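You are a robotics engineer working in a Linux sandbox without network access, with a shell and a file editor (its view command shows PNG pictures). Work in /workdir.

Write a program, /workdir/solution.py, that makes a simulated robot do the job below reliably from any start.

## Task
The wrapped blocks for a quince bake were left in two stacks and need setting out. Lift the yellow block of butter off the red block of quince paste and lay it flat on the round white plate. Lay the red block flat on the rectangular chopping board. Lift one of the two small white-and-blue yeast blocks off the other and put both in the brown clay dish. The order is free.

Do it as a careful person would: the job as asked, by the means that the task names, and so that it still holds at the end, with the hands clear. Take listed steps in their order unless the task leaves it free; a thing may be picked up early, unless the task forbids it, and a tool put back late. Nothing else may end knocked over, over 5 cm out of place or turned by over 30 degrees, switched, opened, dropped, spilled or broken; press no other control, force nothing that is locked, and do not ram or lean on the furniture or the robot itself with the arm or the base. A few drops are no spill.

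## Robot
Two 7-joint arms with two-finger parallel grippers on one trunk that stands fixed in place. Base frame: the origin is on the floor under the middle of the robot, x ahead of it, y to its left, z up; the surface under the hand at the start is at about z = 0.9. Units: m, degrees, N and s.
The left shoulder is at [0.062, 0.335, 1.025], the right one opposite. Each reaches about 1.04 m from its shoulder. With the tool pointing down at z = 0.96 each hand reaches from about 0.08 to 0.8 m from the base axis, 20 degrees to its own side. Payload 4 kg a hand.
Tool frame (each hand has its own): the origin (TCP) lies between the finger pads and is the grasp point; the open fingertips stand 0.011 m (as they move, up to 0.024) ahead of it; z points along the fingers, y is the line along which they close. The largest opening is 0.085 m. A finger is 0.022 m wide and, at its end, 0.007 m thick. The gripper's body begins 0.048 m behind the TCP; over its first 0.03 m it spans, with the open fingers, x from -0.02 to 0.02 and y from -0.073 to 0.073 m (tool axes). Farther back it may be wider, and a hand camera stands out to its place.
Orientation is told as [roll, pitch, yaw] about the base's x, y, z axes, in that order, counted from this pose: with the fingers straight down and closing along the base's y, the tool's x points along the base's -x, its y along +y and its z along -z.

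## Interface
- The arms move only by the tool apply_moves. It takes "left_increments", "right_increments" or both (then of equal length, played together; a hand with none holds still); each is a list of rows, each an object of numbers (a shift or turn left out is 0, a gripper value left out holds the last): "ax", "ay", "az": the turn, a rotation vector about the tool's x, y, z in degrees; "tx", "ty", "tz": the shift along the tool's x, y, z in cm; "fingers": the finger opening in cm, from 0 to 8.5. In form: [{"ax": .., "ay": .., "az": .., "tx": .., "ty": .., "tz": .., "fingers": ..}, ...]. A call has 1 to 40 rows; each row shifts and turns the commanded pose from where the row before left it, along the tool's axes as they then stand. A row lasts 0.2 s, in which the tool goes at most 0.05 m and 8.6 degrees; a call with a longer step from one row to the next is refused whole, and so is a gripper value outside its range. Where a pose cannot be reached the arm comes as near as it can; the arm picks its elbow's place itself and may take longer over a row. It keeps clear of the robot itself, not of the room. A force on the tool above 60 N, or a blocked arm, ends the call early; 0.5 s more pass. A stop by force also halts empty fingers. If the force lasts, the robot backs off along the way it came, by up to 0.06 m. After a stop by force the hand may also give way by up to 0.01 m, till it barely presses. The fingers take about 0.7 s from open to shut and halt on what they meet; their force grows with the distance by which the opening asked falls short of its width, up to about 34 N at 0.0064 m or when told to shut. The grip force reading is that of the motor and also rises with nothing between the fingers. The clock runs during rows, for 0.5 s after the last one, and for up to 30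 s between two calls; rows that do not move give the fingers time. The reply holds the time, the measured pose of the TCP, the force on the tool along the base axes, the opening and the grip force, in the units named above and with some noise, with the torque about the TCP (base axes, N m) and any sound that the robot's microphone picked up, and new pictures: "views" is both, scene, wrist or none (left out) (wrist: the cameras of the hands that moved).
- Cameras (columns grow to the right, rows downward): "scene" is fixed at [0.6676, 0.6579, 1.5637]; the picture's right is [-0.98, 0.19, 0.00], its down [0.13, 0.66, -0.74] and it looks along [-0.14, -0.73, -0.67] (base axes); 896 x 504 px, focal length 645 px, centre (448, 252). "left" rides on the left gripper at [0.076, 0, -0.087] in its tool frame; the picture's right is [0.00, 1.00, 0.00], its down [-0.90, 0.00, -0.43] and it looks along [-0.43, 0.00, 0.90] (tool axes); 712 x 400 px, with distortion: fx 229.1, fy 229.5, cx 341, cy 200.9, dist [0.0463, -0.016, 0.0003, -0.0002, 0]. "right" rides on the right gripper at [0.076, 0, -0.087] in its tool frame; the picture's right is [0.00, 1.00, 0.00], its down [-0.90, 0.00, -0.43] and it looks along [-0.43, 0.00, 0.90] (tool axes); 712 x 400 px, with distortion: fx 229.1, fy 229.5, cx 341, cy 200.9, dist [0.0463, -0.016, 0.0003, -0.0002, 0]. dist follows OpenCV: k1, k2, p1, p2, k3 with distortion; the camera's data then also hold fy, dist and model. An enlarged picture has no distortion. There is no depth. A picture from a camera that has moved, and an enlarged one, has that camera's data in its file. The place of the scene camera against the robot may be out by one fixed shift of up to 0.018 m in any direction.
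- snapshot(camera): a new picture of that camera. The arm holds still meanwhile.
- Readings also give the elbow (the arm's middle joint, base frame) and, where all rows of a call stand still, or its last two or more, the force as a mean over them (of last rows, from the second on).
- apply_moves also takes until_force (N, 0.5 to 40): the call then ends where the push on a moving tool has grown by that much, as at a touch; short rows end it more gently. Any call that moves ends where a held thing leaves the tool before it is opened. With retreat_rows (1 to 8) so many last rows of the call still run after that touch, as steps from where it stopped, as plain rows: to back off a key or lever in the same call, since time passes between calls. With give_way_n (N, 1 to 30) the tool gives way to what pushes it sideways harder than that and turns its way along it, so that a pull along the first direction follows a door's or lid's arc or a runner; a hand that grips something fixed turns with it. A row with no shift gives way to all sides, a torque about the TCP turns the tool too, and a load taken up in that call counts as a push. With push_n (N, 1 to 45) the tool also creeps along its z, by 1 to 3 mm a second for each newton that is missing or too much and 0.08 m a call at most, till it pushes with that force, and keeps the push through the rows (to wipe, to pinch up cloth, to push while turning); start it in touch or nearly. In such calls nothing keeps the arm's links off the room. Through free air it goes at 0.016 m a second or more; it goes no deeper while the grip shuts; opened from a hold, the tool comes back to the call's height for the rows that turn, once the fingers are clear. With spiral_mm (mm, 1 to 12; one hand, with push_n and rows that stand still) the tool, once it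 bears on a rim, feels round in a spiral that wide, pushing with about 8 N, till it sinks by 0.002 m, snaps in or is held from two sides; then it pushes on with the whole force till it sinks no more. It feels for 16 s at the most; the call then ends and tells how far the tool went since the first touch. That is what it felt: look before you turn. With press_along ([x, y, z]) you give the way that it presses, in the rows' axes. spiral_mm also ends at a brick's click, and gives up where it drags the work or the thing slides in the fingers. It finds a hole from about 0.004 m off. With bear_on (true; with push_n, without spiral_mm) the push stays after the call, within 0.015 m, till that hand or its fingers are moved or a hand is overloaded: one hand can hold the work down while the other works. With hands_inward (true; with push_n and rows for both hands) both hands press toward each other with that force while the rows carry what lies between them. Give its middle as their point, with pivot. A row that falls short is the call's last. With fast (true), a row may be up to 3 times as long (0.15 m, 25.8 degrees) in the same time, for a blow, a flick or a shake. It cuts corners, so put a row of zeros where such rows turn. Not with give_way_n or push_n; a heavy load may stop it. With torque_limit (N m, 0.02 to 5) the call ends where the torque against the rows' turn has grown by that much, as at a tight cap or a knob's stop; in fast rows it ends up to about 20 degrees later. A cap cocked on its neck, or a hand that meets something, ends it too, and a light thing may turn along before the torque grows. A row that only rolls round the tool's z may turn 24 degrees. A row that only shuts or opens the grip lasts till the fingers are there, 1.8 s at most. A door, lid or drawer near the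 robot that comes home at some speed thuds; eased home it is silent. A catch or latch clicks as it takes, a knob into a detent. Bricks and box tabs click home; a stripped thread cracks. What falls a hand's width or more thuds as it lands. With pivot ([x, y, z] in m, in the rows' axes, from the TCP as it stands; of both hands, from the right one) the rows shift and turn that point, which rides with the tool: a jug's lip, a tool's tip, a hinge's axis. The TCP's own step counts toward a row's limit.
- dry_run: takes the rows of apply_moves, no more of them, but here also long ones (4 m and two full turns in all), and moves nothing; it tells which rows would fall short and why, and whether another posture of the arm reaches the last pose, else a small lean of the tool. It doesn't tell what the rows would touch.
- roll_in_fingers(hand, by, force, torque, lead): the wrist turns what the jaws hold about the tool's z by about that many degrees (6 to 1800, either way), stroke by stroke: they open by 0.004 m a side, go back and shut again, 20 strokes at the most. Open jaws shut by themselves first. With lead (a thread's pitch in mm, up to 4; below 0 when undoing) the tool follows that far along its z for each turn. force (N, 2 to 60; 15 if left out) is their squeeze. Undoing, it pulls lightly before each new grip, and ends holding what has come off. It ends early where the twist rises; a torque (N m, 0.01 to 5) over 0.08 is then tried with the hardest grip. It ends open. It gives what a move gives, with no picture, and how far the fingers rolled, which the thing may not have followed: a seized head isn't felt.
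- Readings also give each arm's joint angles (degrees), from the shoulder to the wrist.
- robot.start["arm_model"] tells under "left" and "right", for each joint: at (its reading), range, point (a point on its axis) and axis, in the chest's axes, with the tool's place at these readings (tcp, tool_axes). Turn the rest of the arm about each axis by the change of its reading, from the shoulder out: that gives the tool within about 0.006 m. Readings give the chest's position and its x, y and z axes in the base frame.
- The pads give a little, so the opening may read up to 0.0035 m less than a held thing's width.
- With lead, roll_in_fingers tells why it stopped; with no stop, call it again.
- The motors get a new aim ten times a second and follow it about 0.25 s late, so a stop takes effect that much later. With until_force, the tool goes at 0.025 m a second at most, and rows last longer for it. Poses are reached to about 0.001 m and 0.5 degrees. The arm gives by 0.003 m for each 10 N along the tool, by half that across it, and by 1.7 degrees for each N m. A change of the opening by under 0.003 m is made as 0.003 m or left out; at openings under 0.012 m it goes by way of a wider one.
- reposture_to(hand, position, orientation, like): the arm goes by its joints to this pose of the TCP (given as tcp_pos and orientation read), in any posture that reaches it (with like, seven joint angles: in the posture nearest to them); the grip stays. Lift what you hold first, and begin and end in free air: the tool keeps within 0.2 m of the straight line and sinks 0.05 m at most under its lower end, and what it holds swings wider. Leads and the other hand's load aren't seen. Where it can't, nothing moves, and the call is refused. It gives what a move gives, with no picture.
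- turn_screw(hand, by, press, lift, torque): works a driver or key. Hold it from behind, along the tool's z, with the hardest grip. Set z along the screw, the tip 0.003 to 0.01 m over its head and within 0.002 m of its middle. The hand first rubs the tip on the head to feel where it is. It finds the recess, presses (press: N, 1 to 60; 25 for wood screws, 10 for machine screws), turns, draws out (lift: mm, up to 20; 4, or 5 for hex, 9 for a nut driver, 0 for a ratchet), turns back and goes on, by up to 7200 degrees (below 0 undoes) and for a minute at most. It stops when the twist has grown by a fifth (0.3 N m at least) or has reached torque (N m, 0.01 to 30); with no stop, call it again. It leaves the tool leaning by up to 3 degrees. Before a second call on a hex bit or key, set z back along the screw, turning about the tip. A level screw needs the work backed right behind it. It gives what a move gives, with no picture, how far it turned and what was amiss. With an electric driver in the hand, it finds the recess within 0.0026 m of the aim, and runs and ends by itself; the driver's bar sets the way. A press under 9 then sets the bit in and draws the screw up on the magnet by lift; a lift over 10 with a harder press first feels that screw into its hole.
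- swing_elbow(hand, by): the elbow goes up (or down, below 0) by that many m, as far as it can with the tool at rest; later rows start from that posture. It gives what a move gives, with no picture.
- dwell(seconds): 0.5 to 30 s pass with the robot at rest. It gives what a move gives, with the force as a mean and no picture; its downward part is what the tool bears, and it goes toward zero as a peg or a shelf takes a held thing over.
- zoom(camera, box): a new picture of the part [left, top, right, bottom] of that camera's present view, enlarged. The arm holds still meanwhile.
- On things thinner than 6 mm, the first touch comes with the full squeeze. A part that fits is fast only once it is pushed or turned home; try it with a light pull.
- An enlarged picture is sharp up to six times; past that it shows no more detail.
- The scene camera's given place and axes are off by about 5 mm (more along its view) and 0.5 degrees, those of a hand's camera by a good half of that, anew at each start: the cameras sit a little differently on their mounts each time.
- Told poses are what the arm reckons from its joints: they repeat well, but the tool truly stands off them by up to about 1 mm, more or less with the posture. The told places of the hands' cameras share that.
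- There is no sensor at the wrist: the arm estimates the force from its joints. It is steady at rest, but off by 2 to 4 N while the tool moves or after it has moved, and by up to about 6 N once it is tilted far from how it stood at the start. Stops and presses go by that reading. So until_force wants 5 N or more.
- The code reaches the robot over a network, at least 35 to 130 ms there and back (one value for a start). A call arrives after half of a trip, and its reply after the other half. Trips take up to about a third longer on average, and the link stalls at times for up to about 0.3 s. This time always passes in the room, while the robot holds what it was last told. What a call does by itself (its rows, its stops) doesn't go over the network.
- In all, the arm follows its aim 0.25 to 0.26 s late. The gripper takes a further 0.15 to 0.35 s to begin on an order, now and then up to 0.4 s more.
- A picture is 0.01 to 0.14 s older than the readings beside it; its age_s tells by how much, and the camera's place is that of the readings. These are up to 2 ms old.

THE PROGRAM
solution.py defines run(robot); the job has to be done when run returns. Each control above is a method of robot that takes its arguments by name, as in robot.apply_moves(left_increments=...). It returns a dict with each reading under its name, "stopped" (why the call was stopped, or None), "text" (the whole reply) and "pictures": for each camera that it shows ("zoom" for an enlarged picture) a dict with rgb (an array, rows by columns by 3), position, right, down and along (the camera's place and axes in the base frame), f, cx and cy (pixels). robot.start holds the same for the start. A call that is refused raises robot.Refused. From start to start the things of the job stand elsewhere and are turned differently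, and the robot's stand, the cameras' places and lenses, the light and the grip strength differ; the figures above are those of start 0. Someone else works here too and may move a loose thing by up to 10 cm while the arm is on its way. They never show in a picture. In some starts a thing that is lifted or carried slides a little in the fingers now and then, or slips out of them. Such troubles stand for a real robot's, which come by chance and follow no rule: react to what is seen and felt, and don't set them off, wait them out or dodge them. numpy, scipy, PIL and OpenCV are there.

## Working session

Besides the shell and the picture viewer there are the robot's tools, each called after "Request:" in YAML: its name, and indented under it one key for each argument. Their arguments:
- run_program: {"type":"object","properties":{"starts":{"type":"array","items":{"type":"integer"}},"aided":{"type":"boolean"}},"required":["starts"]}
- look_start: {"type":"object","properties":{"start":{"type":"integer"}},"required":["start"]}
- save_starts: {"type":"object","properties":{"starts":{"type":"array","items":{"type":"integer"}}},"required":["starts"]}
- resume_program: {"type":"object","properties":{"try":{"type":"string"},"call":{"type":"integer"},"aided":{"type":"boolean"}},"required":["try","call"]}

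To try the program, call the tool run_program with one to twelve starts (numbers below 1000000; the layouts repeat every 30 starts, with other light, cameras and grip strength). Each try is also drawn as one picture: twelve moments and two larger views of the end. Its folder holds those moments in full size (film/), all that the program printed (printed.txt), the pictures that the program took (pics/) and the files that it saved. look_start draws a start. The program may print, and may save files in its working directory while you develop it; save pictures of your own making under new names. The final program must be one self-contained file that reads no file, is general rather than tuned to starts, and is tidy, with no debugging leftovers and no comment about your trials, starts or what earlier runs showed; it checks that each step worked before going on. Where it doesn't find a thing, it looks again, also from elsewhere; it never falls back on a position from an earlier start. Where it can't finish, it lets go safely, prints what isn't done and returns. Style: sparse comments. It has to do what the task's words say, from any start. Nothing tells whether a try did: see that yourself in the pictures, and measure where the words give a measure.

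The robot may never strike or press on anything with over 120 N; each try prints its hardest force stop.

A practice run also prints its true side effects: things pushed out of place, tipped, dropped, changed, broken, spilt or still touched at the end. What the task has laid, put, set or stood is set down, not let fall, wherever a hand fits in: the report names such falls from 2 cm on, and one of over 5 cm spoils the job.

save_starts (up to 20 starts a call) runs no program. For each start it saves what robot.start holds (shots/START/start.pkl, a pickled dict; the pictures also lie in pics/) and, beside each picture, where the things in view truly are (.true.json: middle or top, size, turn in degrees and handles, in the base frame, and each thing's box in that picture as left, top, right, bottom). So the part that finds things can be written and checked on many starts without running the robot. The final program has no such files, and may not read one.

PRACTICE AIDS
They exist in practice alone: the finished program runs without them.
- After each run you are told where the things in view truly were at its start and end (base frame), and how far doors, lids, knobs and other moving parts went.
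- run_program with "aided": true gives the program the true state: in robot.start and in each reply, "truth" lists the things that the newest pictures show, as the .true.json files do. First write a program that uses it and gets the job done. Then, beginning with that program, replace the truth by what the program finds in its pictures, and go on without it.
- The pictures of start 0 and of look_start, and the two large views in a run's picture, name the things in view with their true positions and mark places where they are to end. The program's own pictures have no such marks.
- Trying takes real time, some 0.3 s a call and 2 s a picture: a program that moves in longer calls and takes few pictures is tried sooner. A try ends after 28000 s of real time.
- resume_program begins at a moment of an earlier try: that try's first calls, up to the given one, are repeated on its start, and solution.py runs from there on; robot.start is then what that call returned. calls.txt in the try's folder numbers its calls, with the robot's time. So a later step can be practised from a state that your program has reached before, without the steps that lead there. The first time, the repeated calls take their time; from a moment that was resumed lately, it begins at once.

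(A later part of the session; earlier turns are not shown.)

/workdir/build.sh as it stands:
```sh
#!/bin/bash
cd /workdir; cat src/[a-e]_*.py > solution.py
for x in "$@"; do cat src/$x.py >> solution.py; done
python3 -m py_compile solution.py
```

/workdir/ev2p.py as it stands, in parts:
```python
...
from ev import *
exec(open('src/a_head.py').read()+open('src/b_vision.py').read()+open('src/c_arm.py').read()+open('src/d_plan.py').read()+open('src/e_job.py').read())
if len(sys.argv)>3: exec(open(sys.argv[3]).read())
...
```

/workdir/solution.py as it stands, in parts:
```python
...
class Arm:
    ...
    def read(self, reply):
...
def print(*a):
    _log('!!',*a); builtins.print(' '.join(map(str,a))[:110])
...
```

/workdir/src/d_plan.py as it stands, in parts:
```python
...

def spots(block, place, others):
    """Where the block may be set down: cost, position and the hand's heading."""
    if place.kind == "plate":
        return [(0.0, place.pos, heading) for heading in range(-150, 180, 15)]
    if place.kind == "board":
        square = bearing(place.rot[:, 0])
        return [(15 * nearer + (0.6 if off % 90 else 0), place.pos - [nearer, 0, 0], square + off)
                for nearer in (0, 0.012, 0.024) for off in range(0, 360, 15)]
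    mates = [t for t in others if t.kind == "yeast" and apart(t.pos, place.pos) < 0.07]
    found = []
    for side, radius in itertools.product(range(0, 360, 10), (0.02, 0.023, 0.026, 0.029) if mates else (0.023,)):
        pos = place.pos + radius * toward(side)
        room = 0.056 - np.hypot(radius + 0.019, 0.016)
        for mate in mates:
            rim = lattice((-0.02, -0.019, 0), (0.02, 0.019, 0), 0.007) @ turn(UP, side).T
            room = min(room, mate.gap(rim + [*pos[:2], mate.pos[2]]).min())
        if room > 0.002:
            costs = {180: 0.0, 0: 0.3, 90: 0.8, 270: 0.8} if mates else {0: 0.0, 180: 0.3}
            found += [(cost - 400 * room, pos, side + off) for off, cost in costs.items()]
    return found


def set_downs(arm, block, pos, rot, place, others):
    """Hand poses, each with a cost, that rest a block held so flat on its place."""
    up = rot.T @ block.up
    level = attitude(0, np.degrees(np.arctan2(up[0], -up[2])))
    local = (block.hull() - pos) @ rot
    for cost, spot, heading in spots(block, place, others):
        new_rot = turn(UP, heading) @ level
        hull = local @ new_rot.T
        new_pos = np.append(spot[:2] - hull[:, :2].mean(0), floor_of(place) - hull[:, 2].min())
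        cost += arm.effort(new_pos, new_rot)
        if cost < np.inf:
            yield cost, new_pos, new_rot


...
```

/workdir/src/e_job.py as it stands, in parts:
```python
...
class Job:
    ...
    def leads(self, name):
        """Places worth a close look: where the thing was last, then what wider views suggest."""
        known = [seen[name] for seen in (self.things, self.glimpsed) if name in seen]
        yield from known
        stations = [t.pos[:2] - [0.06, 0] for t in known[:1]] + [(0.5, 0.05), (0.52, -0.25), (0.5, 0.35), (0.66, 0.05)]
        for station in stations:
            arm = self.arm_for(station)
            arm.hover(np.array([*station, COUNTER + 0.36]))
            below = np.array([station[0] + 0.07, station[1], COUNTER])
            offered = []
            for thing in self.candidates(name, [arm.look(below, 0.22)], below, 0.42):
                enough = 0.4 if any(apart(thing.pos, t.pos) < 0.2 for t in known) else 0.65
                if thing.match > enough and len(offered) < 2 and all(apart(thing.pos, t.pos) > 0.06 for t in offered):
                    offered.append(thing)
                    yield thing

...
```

Request:
run_program:
  starts: [120,121,122,123,124,125,126,127,128,129]
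  aided: true

```text
start 120: the program ran to its end; ended at 277 s after 226 calls; force stops 0; side effects: none; picture: runs/019_start120/film.png
truly, at the start (base frame, m): butter pack middle [0.58, 0.09, 0.97], turned -90.0 degrees; dessert plate top [0.574, 0.252, 0.904], turned 0.0 degrees; quince paste pack middle [0.58, 0.09, 0.925], turned 0.0 degrees; wooden board middle [0.81, 0.09, 0.909], turned -90.0 degrees; yeast pack middle [0.58, -0.07, 0.952], turned -90.0 degrees; clay dish top [0.751, -0.191, 0.906], turned 156.0 degrees; yeast pack middle [0.58, -0.07, 0.917], turned -90.0 degrees; clay dish middle [0.751, -0.191, 0.921], turned 156.0 degrees; dessert plate middle [0.574, 0.252, 0.91], turned 0.0 degrees
truly, at the end (base frame, m): butter pack middle [0.574, 0.253, 0.929], turned -15.0 degrees; dessert plate top [0.574, 0.252, 0.904], turned 1.0 degrees; quince paste pack middle [0.811, 0.092, 0.943], turned 0.0 degrees; wooden board middle [0.81, 0.09, 0.909], turned -90.0 degrees; yeast pack middle [0.773, -0.179, 0.923], turned -90.0 degrees; clay dish top [0.751, -0.185, 0.906], turned 154.0 degrees; yeast pack middle [0.724, -0.179, 0.923], turned -90.0 degrees; dessert plate middle [0.574, 0.252, 0.91], turned 1.0 degrees
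truly, parts that move: wide top drawer slides from 0 (shut) to 400 (open) mm: 0 at the start, 0 to 0 on the way, 0 at the end; soap pump slides from 0 (shut) to 18 (open) mm: -0 at the start, -0 to -0 on the way, -0 at the end; wide middle drawer slides from 0 (shut) to 400 (open) mm: 0 at the start, 0 to 0 on the way, 0 at the end; water filter lever turns from 0 (shut) to 80 (open) degrees: 0 at the start, 0 to 0 on the way, 0 at the end
butter: it has slipped out
butter: it has slipped out
first yeast: it has slipped out
first yeast: it has slipped out
second yeast: it has slipped out
second yeast: it has slipped out
All four blocks are set out.

start 121: the program ran to its end; ended at 202 s after 149 calls; force stops 0; side effects: none; picture: runs/019_start121/film.png
truly, at the start (base frame, m): butter pack middle [0.419, -0.01, 0.97], turned -90.0 degrees; dessert plate top [0.49, 0.311, 0.904], turned 104.0 degrees; quince paste pack middle [0.419, -0.01, 0.925], turned 0.0 degrees; wooden board middle [0.708, -0.002, 0.909], turned -90.0 degrees; yeast pack middle [0.419, -0.17, 0.952], turned -90.0 degrees; clay dish top [0.484, -0.354, 0.906], turned -83.0 degrees; yeast pack middle [0.419, -0.17, 0.917], turned -90.0 degrees; clay dish middle [0.484, -0.354, 0.921], turned -83.0 degrees; dessert plate middle [0.49, 0.311, 0.91], turned 104.0 degrees; soap pump middle [0.773, -0.25, 1.054], slid to -0.0 (shut 0.0, open 0.018); wide top drawer middle [0.609, 0.245, 0.734], slid to 0.0 (shut 0.0, open 0.4)
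truly, at the end (base frame, m): butter pack middle [0.489, 0.312, 0.929], turned 15.0 degrees; dessert plate top [0.49, 0.311, 0.904], turned 104.0 degrees; quince paste pack middle [0.708, -0.001, 0.943], turned -1.0 degrees; wooden board middle [0.708, -0.002, 0.909], turned -90.0 degrees; yeast pack middle [0.504, -0.361, 0.923], turned 160.0 degrees; clay dish top [0.484, -0.354, 0.906], turned -83.0 degrees; yeast pack middle [0.459, -0.345, 0.923], turned -110.0 degrees; serving spoon middle [0.674, 0.532, 1.066], turned -119.0 degrees; nylon turner middle [0.657, 0.563, 1.035], turned -179.0 degrees; clay dish middle [0.484, -0.354, 0.921], turned -83.0 degrees; ladle middle [0.677, 0.59, 1.052], turned 118.0 degrees; dessert plate middle [0.49, 0.311, 0.91], turned 104.0 degrees; whisk middle [0.728, 0.555, 1.084], turned -14.0 degrees; soap pump middle [0.773, -0.25, 1.054], slid to -0.0 (shut 0.0, open 0.018); water filter lever middle [0.851, -0.49, 1.183], turned to 0.0 degrees (shut 0.0, open 80.0)
truly, parts that move: soap pump slides from 0 (shut) to 18 (open) mm: -0 at the start, -0 to -0 on the way, -0 at the end; wide top drawer slides from 0 (shut) to 400 (open) mm: 0 at the start, 0 to 0 on the way, 0 at the end; water filter lever turns from 0 (shut) to 80 (open) degrees: 0 at the start, 0 to 0 on the way, 0 at the end
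first yeast: it has slipped out
second yeast: it has slipped out
All four blocks are set out.

start 122: the program ran to its end; ended at 225 s after 173 calls; force stops 0; side effects: none; picture: runs/019_start122/film.png
truly, at the start (base frame, m): butter pack middle [0.5, 0.186, 0.97], turned -90.0 degrees; dessert plate top [0.491, 0.393, 0.904], turned 155.0 degrees; quince paste pack middle [0.5, 0.186, 0.925], turned 0.0 degrees; wooden board middle [0.73, 0.186, 0.909], turned -90.0 degrees; yeast pack middle [0.5, 0.026, 0.952], turned -90.0 degrees; clay dish top [0.656, -0.259, 0.906], turned -46.0 degrees; yeast pack middle [0.5, 0.026, 0.917], turned -90.0 degrees; clay dish middle [0.656, -0.259, 0.921], turned -46.0 degrees; dessert plate middle [0.491, 0.393, 0.91], turned 155.0 degrees; soap pump middle [0.854, -0.054, 1.054], slid to -0.0 (shut 0.0, open 0.018); soap dispenser middle [0.864, -0.05, 0.961], turned -70.0 degrees; oil cruet middle [0.865, -0.158, 0.977], turned -90.0 degrees
truly, at the end (base frame, m): butter pack middle [0.493, 0.393, 0.927], turned 30.0 degrees; dessert plate top [0.491, 0.393, 0.904], turned 155.0 degrees; quince paste pack middle [0.73, 0.187, 0.943], turned 1.0 degrees; wooden board middle [0.73, 0.186, 0.909], turned -90.0 degrees; yeast pack middle [0.677, -0.258, 0.923], turned -180.0 degrees; clay dish top [0.656, -0.259, 0.906], turned -46.0 degrees; yeast pack middle [0.63, -0.257, 0.923], turned -180.0 degrees; dessert plate middle [0.491, 0.393, 0.91], turned 155.0 degrees; water filter lever middle [0.851, -0.44, 1.183], turned to 0.0 degrees (shut 0.0, open 80.0); serving spoon middle [0.674, 0.582, 1.066], turned -119.0 degrees; nylon turner middle [0.657, 0.613, 1.035], turned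 -179.0 degrees; ladle middle [0.677, 0.64, 1.052], turned 118.0 degrees; whisk middle [0.728, 0.605, 1.084], turned -14.0 degrees
truly, parts that move: soap pump slides from 0 (shut) to 18 (open) mm: -0 at the start, -0 to -0 on the way, -0 at the end; water filter lever turns from 0 (shut) to 80 (open) degrees: 0 at the start, 0 to 0 on the way, 0 at the end; wide top drawer slides from 0 (shut) to 400 (open) mm: 0 at the start, 0 to 0 on the way, 0 at the end; front right burner knob turns from 0 (shut) to 170 (open) degrees: 0 at the start, 0 to 0 on the way, 0 at the end; wide middle drawer slides from 0 (shut) to 400 (open) mm: 0 at the start, 0 to 0 on the way, 0 at the end
butter: it has slipped out
butter: it has slipped out
second yeast: it has slipped out
All four blocks are set out.

start 123: the program ran to its end; ended at 347 s after 215 calls; force stops 0; side effects: none; picture: runs/019_start123/film.png
truly, at the start (base frame, m): butter pack middle [0.45, 0.253, 0.97], turned -90.0 degrees; dessert plate top [0.409, 0.55, 0.904], turned -92.0 degrees; quince paste pack middle [0.45, 0.253, 0.925], turned 0.0 degrees; wooden board middle [0.664, 0.196, 0.909], turned 178.0 degrees; yeast pack middle [0.45, 0.093, 0.952], turned -90.0 degrees; clay dish top [0.497, -0.017, 0.906], turned -1.0 degrees; yeast pack middle [0.45, 0.093, 0.917], turned -90.0 degrees; clay dish middle [0.497, -0.017, 0.921], turned -1.0 degrees; dessert plate middle [0.409, 0.55, 0.91], turned -92.0 degrees; soap pump middle [0.804, 0.013, 1.054], slid to -0.0 (shut 0.0, open 0.018)
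truly, at the end (base frame, m): butter pack middle [0.409, 0.551, 0.926], turned 15.0 degrees; dessert plate top [0.409, 0.55, 0.904], turned -92.0 degrees; quince paste pack middle [0.666, 0.198, 0.943], turned -1.0 degrees; wooden board middle [0.664, 0.196, 0.909], turned 178.0 degrees; yeast pack middle [0.512, -0.032, 0.923], turned -50.0 degrees; clay dish top [0.497, -0.017, 0.906], turned -1.0 degrees; yeast pack middle [0.482, 0.005, 0.923], turned -140.0 degrees; serving spoon middle [0.624, 0.632, 1.066], turned -119.0 degrees; whisk middle [0.678, 0.655, 1.084], turned -14.0 degrees; nylon turner middle [0.607, 0.663, 1.035], turned -179.0 degrees
truly, parts that move: soap pump slides from 0 (shut) to 18 (open) mm: -0 at the start, -0 to -0 on the way, -0 at the end; wide top drawer slides from 0 (shut) to 400 (open) mm: 0 at the start, 0 to 0 on the way, 0 at the end; wide middle drawer slides from 0 (shut) to 400 (open) mm: 0 at the start, 0 to 0 on the way, 0 at the end; front right burner knob turns from 0 (shut) to 170 (open) degrees: 0 at the start, 0 to 0 on the way, 0 at the end
butter: it has slipped out
quince: it has slipped out
quince: it has slipped out
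first yeast: it has slipped out
All four blocks are set out.

start 124: the program ran to its end; ended at 306 s after 244 calls; force stops 0; side effects: none; picture: runs/019_start124/film.png
truly, at the start (base frame, m): butter pack middle [0.493, -0.01, 0.97], turned -90.0 degrees; dessert plate top [0.506, 0.338, 0.904], turned 8.0 degrees; quince paste pack middle [0.493, -0.01, 0.925], turned 0.0 degrees; wooden board middle [0.753, 0.198, 0.909], turned -83.0 degrees; yeast pack middle [0.493, -0.17, 0.952], turned -90.0 degrees; clay dish top [0.532, -0.343, 0.906], turned 41.0 degrees; yeast pack middle [0.493, -0.17, 0.917], turned -90.0 degrees; clay dish middle [0.532, -0.343, 0.921], turned 41.0 degrees; dessert plate middle [0.506, 0.338, 0.91], turned 8.0 degrees; soap pump middle [0.847, -0.25, 1.054], slid to -0.0 (shut 0.0, open 0.018)
truly, at the end (base frame, m): butter pack middle [0.507, 0.338, 0.926], turned -15.0 degrees; dessert plate top [0.506, 0.338, 0.904], turned 8.0 degrees; quince paste pack middle [0.753, 0.198, 0.943], turned 7.0 degrees; wooden board middle [0.753, 0.199, 0.909], turned -83.0 degrees; yeast pack middle [0.555, -0.341, 0.923], turned -170.0 degrees; clay dish top [0.532, -0.343, 0.906], turned 41.0 degrees; yeast pack middle [0.506, -0.349, 0.923], turned -80.0 degrees; clay dish middle [0.532, -0.343, 0.921], turned 41.0 degrees; dessert plate middle [0.506, 0.338, 0.91], turned 8.0 degrees; serving spoon middle [0.724, 0.533, 1.066], turned -118.0 degrees; nylon turner middle [0.707, 0.563, 1.035], turned -179.0 degrees; whisk middle [0.778, 0.555, 1.084], turned -14.0 degrees
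truly, parts that move: soap pump slides from 0 (shut) to 18 (open) mm: -0 at the start, -0 to -0 on the way, -0 at the end; wide top drawer slides from 0 (shut) to 400 (open) mm: 0 at the start, 0 to 0 on the way, 0 at the end; front right burner knob turns from 0 (shut) to 170 (open) degrees: 0 at the start, 0 to 0 on the way, 0 at the end; wide middle drawer slides from 0 (shut) to 400 (open) mm: 0 at the start, 0 to 0 on the way, 0 at the end
butter: it has slipped out
butter: it has slipped out
quince: it is not where it was
quince: there is no room to grip it
quince: there is no room to grip it
second yeast: it has slipped out
second yeast: it has slipped out
quince: it has slipped out
quince: it has slipped out
All four blocks are set out.

start 125: the program ran to its end; ended at 338 s after 280 calls; force stops 0; side effects: none; picture: runs/019_start125/film.png
truly, at the start (base frame, m): butter pack middle [0.5, 0.107, 0.97], turned -90.0 degrees; dessert plate top [0.661, 0.397, 0.904], turned 135.0 degrees; quince paste pack middle [0.5, 0.107, 0.925], turned 0.0 degrees; wooden board middle [0.73, 0.107, 0.909], turned -90.0 degrees; yeast pack middle [0.5, -0.053, 0.952], turned -90.0 degrees; clay dish top [0.46, -0.238, 0.906], turned 79.0 degrees; yeast pack middle [0.5, -0.053, 0.917], turned -90.0 degrees; clay dish middle [0.46, -0.238, 0.921], turned 79.0 degrees
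truly, at the end (base frame, m): butter pack middle [0.661, 0.401, 0.927], turned 0.0 degrees; dessert plate top [0.661, 0.397, 0.904], turned 135.0 degrees; quince paste pack middle [0.732, 0.113, 0.943], turned 0.0 degrees; wooden board middle [0.73, 0.107, 0.909], turned -90.0 degrees; yeast pack middle [0.483, -0.238, 0.926], turned 146.0 degrees; clay dish top [0.46, -0.238, 0.906], turned 79.0 degrees; yeast pack middle [0.435, -0.237, 0.923], turned 180.0 degrees; water filter lever middle [0.851, -0.44, 1.183], turned to 0.0 degrees (shut 0.0, open 80.0); clay dish middle [0.46, -0.238, 0.921], turned 79.0 degrees; serving spoon middle [0.674, 0.582, 1.066], turned -119.0 degrees; nylon turner middle [0.657, 0.613, 1.035], turned -179.0 degrees; ladle middle [0.677, 0.64, 1.052], turned 118.0 degrees; whisk middle [0.728, 0.605, 1.084], turned -14.0 degrees
truly, parts that move: water filter lever turns from 0 (shut) to 80 (open) degrees: 0 at the start, 0 to 0 on the way, 0 at the end; wide top drawer slides from 0 (shut) to 400 (open) mm: 0 at the start, 0 to 0 on the way, 0 at the end; soap pump slides from 0 (shut) to 18 (open) mm: -0 at the start, -0 to -0 on the way, -0 at the end; wide middle drawer slides from 0 (shut) to 400 (open) mm: 0 at the start, 0 to 0 on the way, 0 at the end
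butter: it has slipped out
butter: it has slipped out
quince: it is not where it was
quince: it has slipped out
first yeast: it has slipped out
first yeast: it has slipped out
first yeast: it has slipped out
second yeast: it has slipped out
second yeast: it has slipped out
All four blocks are set out.

start 126: the program ran to its end; ended at 296 s after 240 calls; force stops 0; side effects: none; picture: runs/019_start126/film.png
truly, at the start (base frame, m): butter pack middle [0.55, 0.083, 0.97], turned -90.0 degrees; dessert plate top [0.538, 0.447, 0.904], turned -168.0 degrees; quince paste pack middle [0.55, 0.083, 0.925], turned 0.0 degrees; wooden board middle [0.78, 0.083, 0.909], turned -90.0 degrees; yeast pack middle [0.55, -0.077, 0.952], turned -90.0 degrees; clay dish top [0.582, -0.293, 0.906], turned 30.0 degrees; yeast pack middle [0.55, -0.077, 0.917], turned -90.0 degrees; dessert plate middle [0.538, 0.447, 0.91], turned -168.0 degrees; clay dish middle [0.582, -0.293, 0.921], turned 30.0 degrees
truly, at the end (base frame, m): butter pack middle [0.54, 0.445, 0.929], turned 0.0 degrees; dessert plate top [0.538, 0.447, 0.904], turned -168.0 degrees; quince paste pack middle [0.76, 0.08, 0.943], turned 0.0 degrees; wooden board middle [0.78, 0.083, 0.909], turned -90.0 degrees; yeast pack middle [0.604, -0.295, 0.923], turned -90.0 degrees; clay dish top [0.582, -0.293, 0.906], turned 30.0 degrees; yeast pack middle [0.555, -0.294, 0.923], turned -90.0 degrees; clay dish middle [0.582, -0.293, 0.921], turned 30.0 degrees; dessert plate middle [0.538, 0.447, 0.91], turned -168.0 degrees
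truly, parts that move: wide top drawer slides from 0 (shut) to 400 (open) mm: 0 at the start, 0 to 0 on the way, 0 at the end; soap pump slides from 0 (shut) to 18 (open) mm: -0 at the start, -0 to -0 on the way, -0 at the end; front right burner knob turns from 0 (shut) to 170 (open) degrees: 0 at the start, 0 to 0 on the way, 0 at the end; wide middle drawer slides from 0 (shut) to 400 (open) mm: 0 at the start, 0 to 0 on the way, 0 at the end
quince: it has slipped out
quince: it has slipped out
first yeast: it has slipped out
first yeast: it has slipped out
first yeast: it is not where it was
second yeast: it has slipped out
All four blocks are set out.

start 127: the program ran to its end; ended at 257 s after 216 calls; force stops 0; side effects: none; picture: runs/019_start127/film.png
truly, at the start (base frame, m): butter pack middle [0.5, 0.171, 0.97], turned -90.0 degrees; dessert plate top [0.502, 0.339, 0.904], turned -179.0 degrees; quince paste pack middle [0.5, 0.171, 0.925], turned 0.0 degrees; wooden board middle [0.73, 0.171, 0.909], turned -90.0 degrees; yeast pack middle [0.5, 0.011, 0.952], turned -90.0 degrees; clay dish top [0.68, -0.101, 0.906], turned -118.0 degrees; yeast pack middle [0.5, 0.011, 0.917], turned -90.0 degrees; clay dish middle [0.68, -0.101, 0.921], turned -118.0 degrees; dessert plate middle [0.502, 0.339, 0.91], turned -179.0 degrees
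truly, at the end (base frame, m): butter pack middle [0.5, 0.338, 0.927], turned -15.0 degrees; dessert plate top [0.502, 0.339, 0.904], turned -179.0 degrees; quince paste pack middle [0.73, 0.171, 0.943], turned 0.0 degrees; wooden board middle [0.73, 0.171, 0.909], turned -90.0 degrees; yeast pack middle [0.705, -0.102, 0.923], turned -80.0 degrees; clay dish top [0.68, -0.101, 0.906], turned -118.0 degrees; yeast pack middle [0.662, -0.11, 0.923], turned -80.0 degrees; dessert plate middle [0.502, 0.339, 0.91], turned -179.0 degrees; serving spoon middle [0.674, 0.582, 1.066], turned -119.0 degrees; nylon turner middle [0.657, 0.613, 1.035], turned -179.0 degrees; ladle middle [0.677, 0.64, 1.052], turned 118.0 degrees; whisk middle [0.728, 0.605, 1.084], turned -14.0 degrees
truly, parts that move: water filter lever turns from 0 (shut) to 80 (open) degrees: 0 at the start, 0 to 0 on the way, 0 at the end; wide top drawer slides from 0 (shut) to 400 (open) mm: 0 at the start, 0 to 0 on the way, 0 at the end; soap pump slides from 0 (shut) to 18 (open) mm: -0 at the start, -0 to -0 on the way, -0 at the end; wide middle drawer slides from 0 (shut) to 400 (open) mm: 0 at the start, 0 to 0 on the way, 0 at the end
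quince: it has slipped out
quince: it has slipped out
first yeast: it has slipped out
first yeast: it has slipped out
second yeast: it has slipped out
second yeast: it has slipped out
All four blocks are set out.

start 128: the program ran to its end; ended at 244 s after 197 calls; force stops 0; side effects: none; picture: runs/019_start128/film.png
truly, at the start (base frame, m): butter pack middle [0.5, 0.127, 0.97], turned -90.0 degrees; dessert plate top [0.491, 0.469, 0.904], turned 6.0 degrees; quince paste pack middle [0.5, 0.127, 0.925], turned 0.0 degrees; wooden board middle [0.732, 0.088, 0.909], turned -167.0 degrees; yeast pack middle [0.5, -0.033, 0.952], turned -90.0 degrees; clay dish top [0.65, -0.284, 0.906], turned -81.0 degrees; yeast pack middle [0.5, -0.033, 0.917], turned -90.0 degrees; clay dish middle [0.65, -0.284, 0.921], turned -81.0 degrees; soap pump middle [0.854, -0.113, 1.054], slid to -0.0 (shut 0.0, open 0.018); dessert plate middle [0.491, 0.469, 0.91], turned 6.0 degrees
truly, at the end (base frame, m): butter pack middle [0.492, 0.469, 0.929], turned 0.0 degrees; dessert plate top [0.491, 0.469, 0.904], turned 6.0 degrees; quince paste pack middle [0.733, 0.088, 0.943], turned 13.0 degrees; wooden board middle [0.732, 0.088, 0.909], turned -167.0 degrees; yeast pack middle [0.672, -0.285, 0.923], turned -90.0 degrees; clay dish top [0.65, -0.284, 0.906], turned -81.0 degrees; yeast pack middle [0.624, -0.284, 0.923], turned -90.0 degrees; serving spoon middle [0.674, 0.533, 1.066], turned -118.0 degrees; nylon turner middle [0.657, 0.563, 1.035], turned -179.0 degrees; ladle middle [0.677, 0.59, 1.052], turned 118.0 degrees; whisk middle [0.728, 0.555, 1.084], turned -14.0 degrees; dessert plate middle [0.491, 0.469, 0.91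], turned 6.0 degrees
truly, parts that move: soap pump slides from 0 (shut) to 18 (open) mm: -0 at the start, -0 to -0 on the way, -0 at the end; wide top drawer slides from 0 (shut) to 400 (open) mm: 0 at the start, 0 to 0 on the way, 0 at the end; wide middle drawer slides from 0 (shut) to 400 (open) mm: 0 at the start, 0 to 0 on the way, 0 at the end; front right burner knob turns from 0 (shut) to 170 (open) degrees: 0 at the start, 0 to 0 on the way, 0 at the end; back right burner knob turns from 0 (shut) to 170 (open) degrees: 0 at the start, 0 to 0 on the way, 0 at the end
butter: it has slipped out
butter: it has slipped out
quince: it has slipped out
first yeast: it has slipped out
All four blocks are set out.

start 129: the program ran to its end; ended at 191 s after 148 calls; force stops 0; side effects: none; picture: runs/019_start129/film.png
truly, at the start (base frame, m): butter pack middle [0.55, 0.073, 0.97], turned -90.0 degrees; dessert plate top [0.523, 0.437, 0.904], turned 56.0 degrees; quince paste pack middle [0.55, 0.073, 0.925], turned 0.0 degrees; wooden board middle [0.78, 0.073, 0.909], turned -90.0 degrees; yeast pack middle [0.55, -0.087, 0.952], turned -90.0 degrees; clay dish top [0.71, -0.329, 0.906], turned -176.0 degrees; yeast pack middle [0.55, -0.087, 0.917], turned -90.0 degrees; dessert plate middle [0.523, 0.437, 0.91], turned 56.0 degrees
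truly, at the end (base frame, m): butter pack middle [0.521, 0.436, 0.927], turned 0.0 degrees; dessert plate top [0.523, 0.437, 0.904], turned 56.0 degrees; quince paste pack middle [0.78, 0.072, 0.943], turned 0.0 degrees; wooden board middle [0.78, 0.073, 0.909], turned -90.0 degrees; yeast pack middle [0.733, -0.329, 0.926], turned -105.0 degrees; clay dish top [0.71, -0.329, 0.906], turned -176.0 degrees; yeast pack middle [0.684, -0.33, 0.923], turned -90.0 degrees; dessert plate middle [0.523, 0.437, 0.91], turned 56.0 degrees; serving spoon middle [0.724, 0.533, 1.066], turned -118.0 degrees; nylon turner middle [0.707, 0.563, 1.035], turned -179.0 degrees; ladle middle [0.727, 0.59, 1.052], turned 118.0 degrees; whisk middle [0.778, 0.555, 1.084], turned -14.0 degrees
truly, parts that move: wide top drawer slides from 0 (shut) to 400 (open) mm: 0 at the start, 0 to 0 on the way, 0 at the end; soap pump slides from 0 (shut) to 18 (open) mm: -0 at the start, -0 to -0 on the way, -0 at the end; front right burner knob turns from 0 (shut) to 170 (open) degrees: 0 at the start, 0 to 0 on the way, 0 at the end; wide middle drawer slides from 0 (shut) to 400 (open) mm: 0 at the start, 0 to 0 on the way, 0 at the end; water filter lever turns from 0 (shut) to 80 (open) degrees: 0 at the start, 0 to 0 on the way, 0 at the end; tap lever turns from 0 (shut) to 28 (open) degrees: -0 at the start, -0 to -0 on the way, -0 at the end
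first yeast: it has slipped out
first yeast: it has slipped out
All four blocks are set out.
```

```bash
cd /workdir && grep -v "cpu\|   mv \|cand\|   pic" runs/019_start124/log.txt | cut -c1-150 | sed -n 1,75p
```

```text
  survey plate plate [0.5064 0.3379 0.9075] up2 tilt0 yaw83 m0.83 | err [ 0.4 -0.1 -2.5] true yaw8 tilt0
  survey board board [0.7547 0.1971 0.9085] up2 tilt0 yaw-173 m0.99 | err [ 1.7 -0.9 -0.5] true yaw-83 tilt0
  survey dish dish [ 0.5305 -0.3442  0.92  ] up2 tilt0 yaw95 m1.27 | err [-1.5 -1.2 -1. ] true yaw41 tilt0
  survey butter butter [ 0.494  -0.0109  0.97  ] up2 tilt0 yaw-180 m0.90 | err [ 1.  -0.9  0. ] true yaw-90 tilt0
  survey first yeast yeast [ 0.4909 -0.1716  0.9555] up2 tilt0 yaw180 m0.97 | err [-2.1 -1.6  3.5] true yaw-90 tilt0
>> set_out ['butter']
   locate  butter [ 0.493  -0.0111  0.97  ] up2 tilt0 yaw-180 m0.99 | err [-0.  -1.1  0. ] true yaw-90 tilt0 
>> pick ['butter']
   seen_by  butter [ 0.4912 -0.011   0.97  ] up2 tilt0 yaw-180 m0.99 | err [-1.8 -1.   0. ] true yaw-90 tilt0 ['trim', 0.5, 0.0]
   seen_by  butter [ 0.4914 -0.0117  0.97  ] up2 tilt0 yaw180 m0.99 | err [-1.6 -1.7  0. ] true yaw-90 tilt0 ['trim', -0.3, 0.0]
>> put ['butter']
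   TEST DROP butter row 13
!! butter: it has slipped out
   refit True plate [0.5068 0.3383 0.9075] up2 tilt0 yaw80 m0.89 | err [ 0.8  0.3 -2.5] true yaw8 tilt0 
   locate  butter [0.5049 0.3126 0.9304] up2 tilt8 yaw-112 m0.97 | err [ 0.9 -0.4 -0.6] true yaw-22 tilt10 
>> pick ['butter']
   seen_by  butter [0.5046 0.3125 0.9304] up2 tilt8 yaw-112 m0.99 | err [ 0.6 -0.5 -0.6] true yaw-22 tilt10 ['trim', -0.1, 0.0]
   seen_by  butter [0.5045 0.3123 0.9304] up2 tilt8 yaw-112 m0.99 | err [ 0.5 -0.7 -0.6] true yaw-22 tilt10 ['trim', 0.0, 0.0]
>> put ['butter']
   TEST DROP butter row 0
!! butter: it has slipped out
   refit True plate [0.5068 0.3382 0.9075] up2 tilt0 yaw81 m0.87 | err [ 0.8  0.2 -2.5] true yaw8 tilt0 
   locate  butter [0.5042 0.3161 0.929 ] up2 tilt0 yaw-110 m0.92 | err [ 1.2  0.1 -1. ] true yaw-21 tilt9 
>> pick ['butter']
   seen_by  butter [0.5041 0.3163 0.929 ] up2 tilt0 yaw-111 m0.94 | err [ 1.1  0.3 -1. ] true yaw-21 tilt9 ['trim', 0.0, 0.0]
   seen_by  butter [0.5041 0.3162 0.929 ] up2 tilt0 yaw-111 m0.98 | err [ 1.1  0.2 -1. ] true yaw-21 tilt9 ['trim', 0.5, 0.0]
>> put ['butter']
   in-hand best 0.96 at [0. 0.] unslid 0.96
   refit True plate [0.5056 0.338  0.9075] up2 tilt0 yaw89 m0.97 | err [-0.4  0.  -2.5] true yaw8 tilt0 
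   check_load  butter [0.5071 0.3386 0.9696] up2 tilt0 yaw-105 m0.98 | err [-0.9  0.6 -3.4] true yaw-15 tilt2 
   in-hand best 0.99 at [0. 0.] unslid 0.99
   refit True plate [0.5063 0.3378 0.9075] up2 tilt0 yaw89 m0.96 | err [ 0.3 -0.2 -2.5] true yaw8 tilt0 
   check_load  butter [0.506  0.3382 0.9227] up2 tilt0 yaw-105 m0.98 | err [-1.   0.2 -3.3] true yaw-15 tilt2 
   refit True plate [0.5067 0.3383 0.9075] up2 tilt0 yaw88 m0.87 | err [ 0.7  0.3 -2.5] true yaw8 tilt0 
   locate  butter [0.5073 0.3374 0.929 ] up2 tilt0 yaw-105 m0.97 | err [ 0.3 -0.6  3. ] true yaw-15 tilt3 
>> set_out ['quince']
   locate  quince [ 0.4926 -0.0111  0.925 ] up2 tilt0 yaw90 m0.94 | err [-0.4 -1.1  0. ] true yaw0 tilt0 
>> pick ['quince']
!! quince: it is not where it was
   locate  quince [ 0.52   -0.1017  0.925 ] up2 tilt0 yaw90 m0.95 | err [ 0.  -0.7  0. ] true yaw0 tilt0 
>> pick ['quince']
!! quince: there is no room to grip it
   locate  quince [ 0.5198 -0.1017  0.925 ] up2 tilt0 yaw90 m0.96 | err [-0.2 -0.7  0. ] true yaw0 tilt0 
>> pick ['quince']
!! quince: there is no room to grip it
>> set_out ['first yeast']
   refit True quince [ 0.5199 -0.1012  0.925 ] up2 tilt0 yaw91 m0.91 | err [-0.1 -0.2  0. ] true yaw0 tilt0 
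   locate  yeast [ 0.493  -0.1707  0.9525] up2 tilt0 yaw-180 m0.98 | err [ 0.  -0.7  0.5] true yaw-90 tilt0 
>> pick ['first yeast']
   seen_by  yeast [ 0.4928 -0.1707  0.9525] up2 tilt0 yaw-180 m0.97 | err [-0.2 -0.7  0.5] true yaw-90 tilt0 ['trim', 0.5, 1.5]
   seen_by  yeast [ 0.4928 -0.1702  0.9525] up2 tilt0 yaw179 m0.92 | err [-0.2 -0.2  0.5] true yaw-90 tilt0 ['trim', 0.5, 1.8]
>> put ['first yeast']
   in-hand best 0.80 at [1. 2.] unslid 0.80
   refit True dish [ 0.5322 -0.3447  0.92  ] up2 tilt0 yaw98 m1.15 | err [ 0.2 -1.7 -1. ] true yaw41 tilt0 
   check_load  yeast [ 0.552  -0.3402  0.9926] up2 tilt0 yaw98 m0.92 | err [ 0.  -0.2  0.6] true yaw-170 tilt0 
   in-hand best 0.84 at [1. 0.] unslid 0.84
   refit True dish [ 0.5323 -0.3447  0.92  ] up2 tilt0 yaw97 m1.31 | err [ 0.3 -1.7 -1. ] true yaw41 tilt0 
   check_load  yeast [ 0.5555 -0.3411  0.9237] up2 tilt0 yaw99 m0.92 | err [-0.5 -0.1 -0.3] true yaw-170 tilt0 
   refit True dish [ 0.5322 -0.3442  0.92  ] up2 tilt0 yaw95 m1.19 | err [ 0.2 -1.2 -1. ] true yaw41 tilt0 
   locate  yeast [ 0.555  -0.3419  0.9235] up2 tilt0 yaw101 m0.92 | err [ 0.  -0.9  0.5] true yaw-170 tilt0 
>> set_out ['second yeast']
   refit True quince [ 0.5199 -0.1016  0.925 ] up2 tilt0 yaw91 m0.89 | err [-0.1 -0.6  0. ] true yaw0 tilt0 
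   locate  yeast [ 0.4931 -0.1708  0.9175] up2 tilt0 yaw-180 m0.98 | err [ 0.1 -0.8  0.5] true yaw-90 tilt0 
>> pick ['second yeast']
   seen_by  yeast [ 0.4931 -0.1707  0.9175] up2 tilt0 yaw-180 m0.97 | err [ 0.1 -0.7  0.5] true yaw-90 tilt0 ['trim', 0.5, 0.7]
   seen_by  yeast [ 0.4931 -0.1711  0.9175] up2 tilt0 yaw180 m0.96 | err [ 0.1 -1.1  0.5] true yaw-90 tilt0 ['trim', 0.5, -0.2]
>> put ['second yeast']
   TEST DROP second yeast row 7
!! second yeast: it has slipped out
   refit True dish [ 0.532  -0.3436  0.92  ] up2 tilt0 yaw93 m1.09 | err [ 0.  -0.6 -1. ] true yaw41 tilt0 
   locate  yeast [ 0.5043 -0.2499  0.9175] up2 tilt0 yaw141 m0.93 | err [ 0.3 -0.9  0.5] true yaw-129 tilt0 
>> pick ['second yeast']
   seen_by  yeast [ 0.5045 -0.2509  0.9175] up2 tilt0 yaw141 m0.97 | err [ 0.5 -1.9  0.5] true yaw-129 tilt0 ['trim', 0.5, 2.0]
   seen_by  yeast [ 0.5043 -0.251   0.9175] up2 tilt0 yaw142 m0.85 | err [ 0.3 -2.   0.5] true yaw-129 tilt0 ['trim', 0.5, 1.0]
>> put ['second yeast']
```

View /workdir/runs/019_start124/film.png

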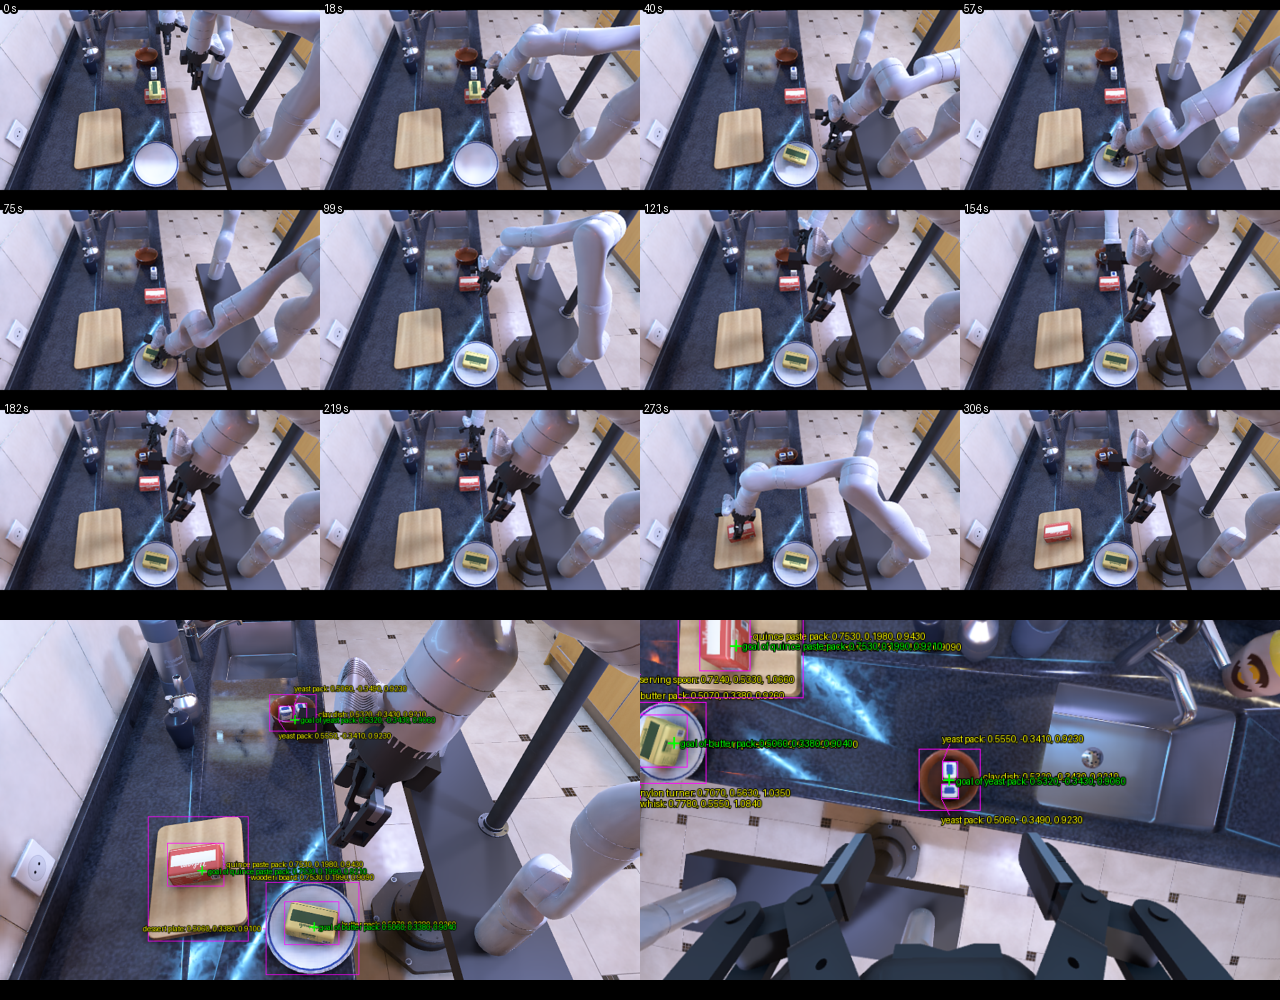

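```bash
cd /workdir && ./build.sh && (python3 -m pyflakes solution.py 2>&1 | head; python3 - <<'E'
import ast,re,collections
src=open('solution.py').read()
t=ast.parse(src)
defs=set()
for n in ast.walk(t):
    if isinstance(n,(ast.FunctionDef,ast.ClassDef)): defs.add(n.name)
    if isinstance(n,ast.Name) and isinstance(n.ctx,ast.Store): defs.add(n.id)
    if isinstance(n,ast.Attribute) and isinstance(n.ctx,ast.Store): defs.add(n.attr)
    if isinstance(n,ast.arg): defs.add(n.arg)
    if isinstance(n,ast.alias): defs.add(n.asname or n.name)
loads=collections.Counter()
for n in ast.walk(t):
    if isinstance(n,ast.Name) and isinstance(n.ctx,ast.Load): loads[n.id]+=1
    if isinstance(n,ast.Attribute) and isinstance(n.ctx,ast.Load): loads[n.attr]+=1
print('unused:',[d for d in defs if not loads[d]])
for f in ast.walk(t):
    if isinstance(f,ast.FunctionDef):
        st={n.id for n in ast.walk(f) if isinstance(n,ast.Name) and isinstance(n.ctx,ast.Store)}|{a.arg for a in f.args.args}
        ld={n.id for n in ast.walk(f) if isinstance(n,ast.Name) and isinstance(n.ctx,ast.Load)}
        u=st-ld-{'_','self'}
        if u: print(f.name,u)
E
grep -n "#" solution.py)
```

```text
python3.13: No module named pyflakes
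unused: ['__init__', 'run', '__missing__', '_']
spots {'block'}
24:# Height above the counter by distance from the middle.
35:# ---------------------------------------------------------------- shapes
144:# ---------------------------------------------------------------- vision
147:# How far a fit may shift (m) and turn (rad) a thing, along and about three axes.
152:# How far from the outline (m) edges are sought, in each round of a fit.
382:# ---------------------------------------------------------------- arms
570:# ---------------------------------------------------------------- planning
740:# ---------------------------------------------------------------- the job
745:# Back and aside (m) from above a thing, for the slanting one of two close views.
748:# Grip forces (N). Butter and paste dent under much more than the firm one.
838:    # -- finding things
948:    # -- moving a block
```

```bash
cd /workdir && python3 - <<'E'
def sub(p,a,b):
    s=open(p).read(); assert s.count(a)==1,(p,a); open(p,'w').write(s.replace(a,b))
sub('src/d_plan.py','''def spots(block, place, others):
    """Where the block may be set down: cost, position and the hand's heading."""''','''def spots(place, others):
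    """Where a block may be set down on the place: cost, position and the hand's heading."""''')
sub('src/d_plan.py','in spots(block, place, others):','in spots(place, others):')
sub('src/e_job.py','''        stations = [t.pos[:2] - [0.06, 0] for t in known[:1]] + [(0.5, 0.05), (0.52, -0.25), (0.5, 0.35), (0.66, 0.05)]
        for station in stations:
''','''        for station in [t.pos[:2] - [0.06, 0] for t in known[:1]] + LOOKOUTS:
''')
sub('src/e_job.py','''# Back and aside (m)''','''LOOKOUTS = [(0.5, 0.05), (0.52, -0.25), (0.5, 0.35), (0.66, 0.05)]
# Back and aside (m)''')
E
./build.sh && cp -r src src_019 && md5sum solution.py && grep -n "truth\|open(\|pickle" solution.py
```

```text
efbb4adc622125779e2430f193e23f00  solution.py
```

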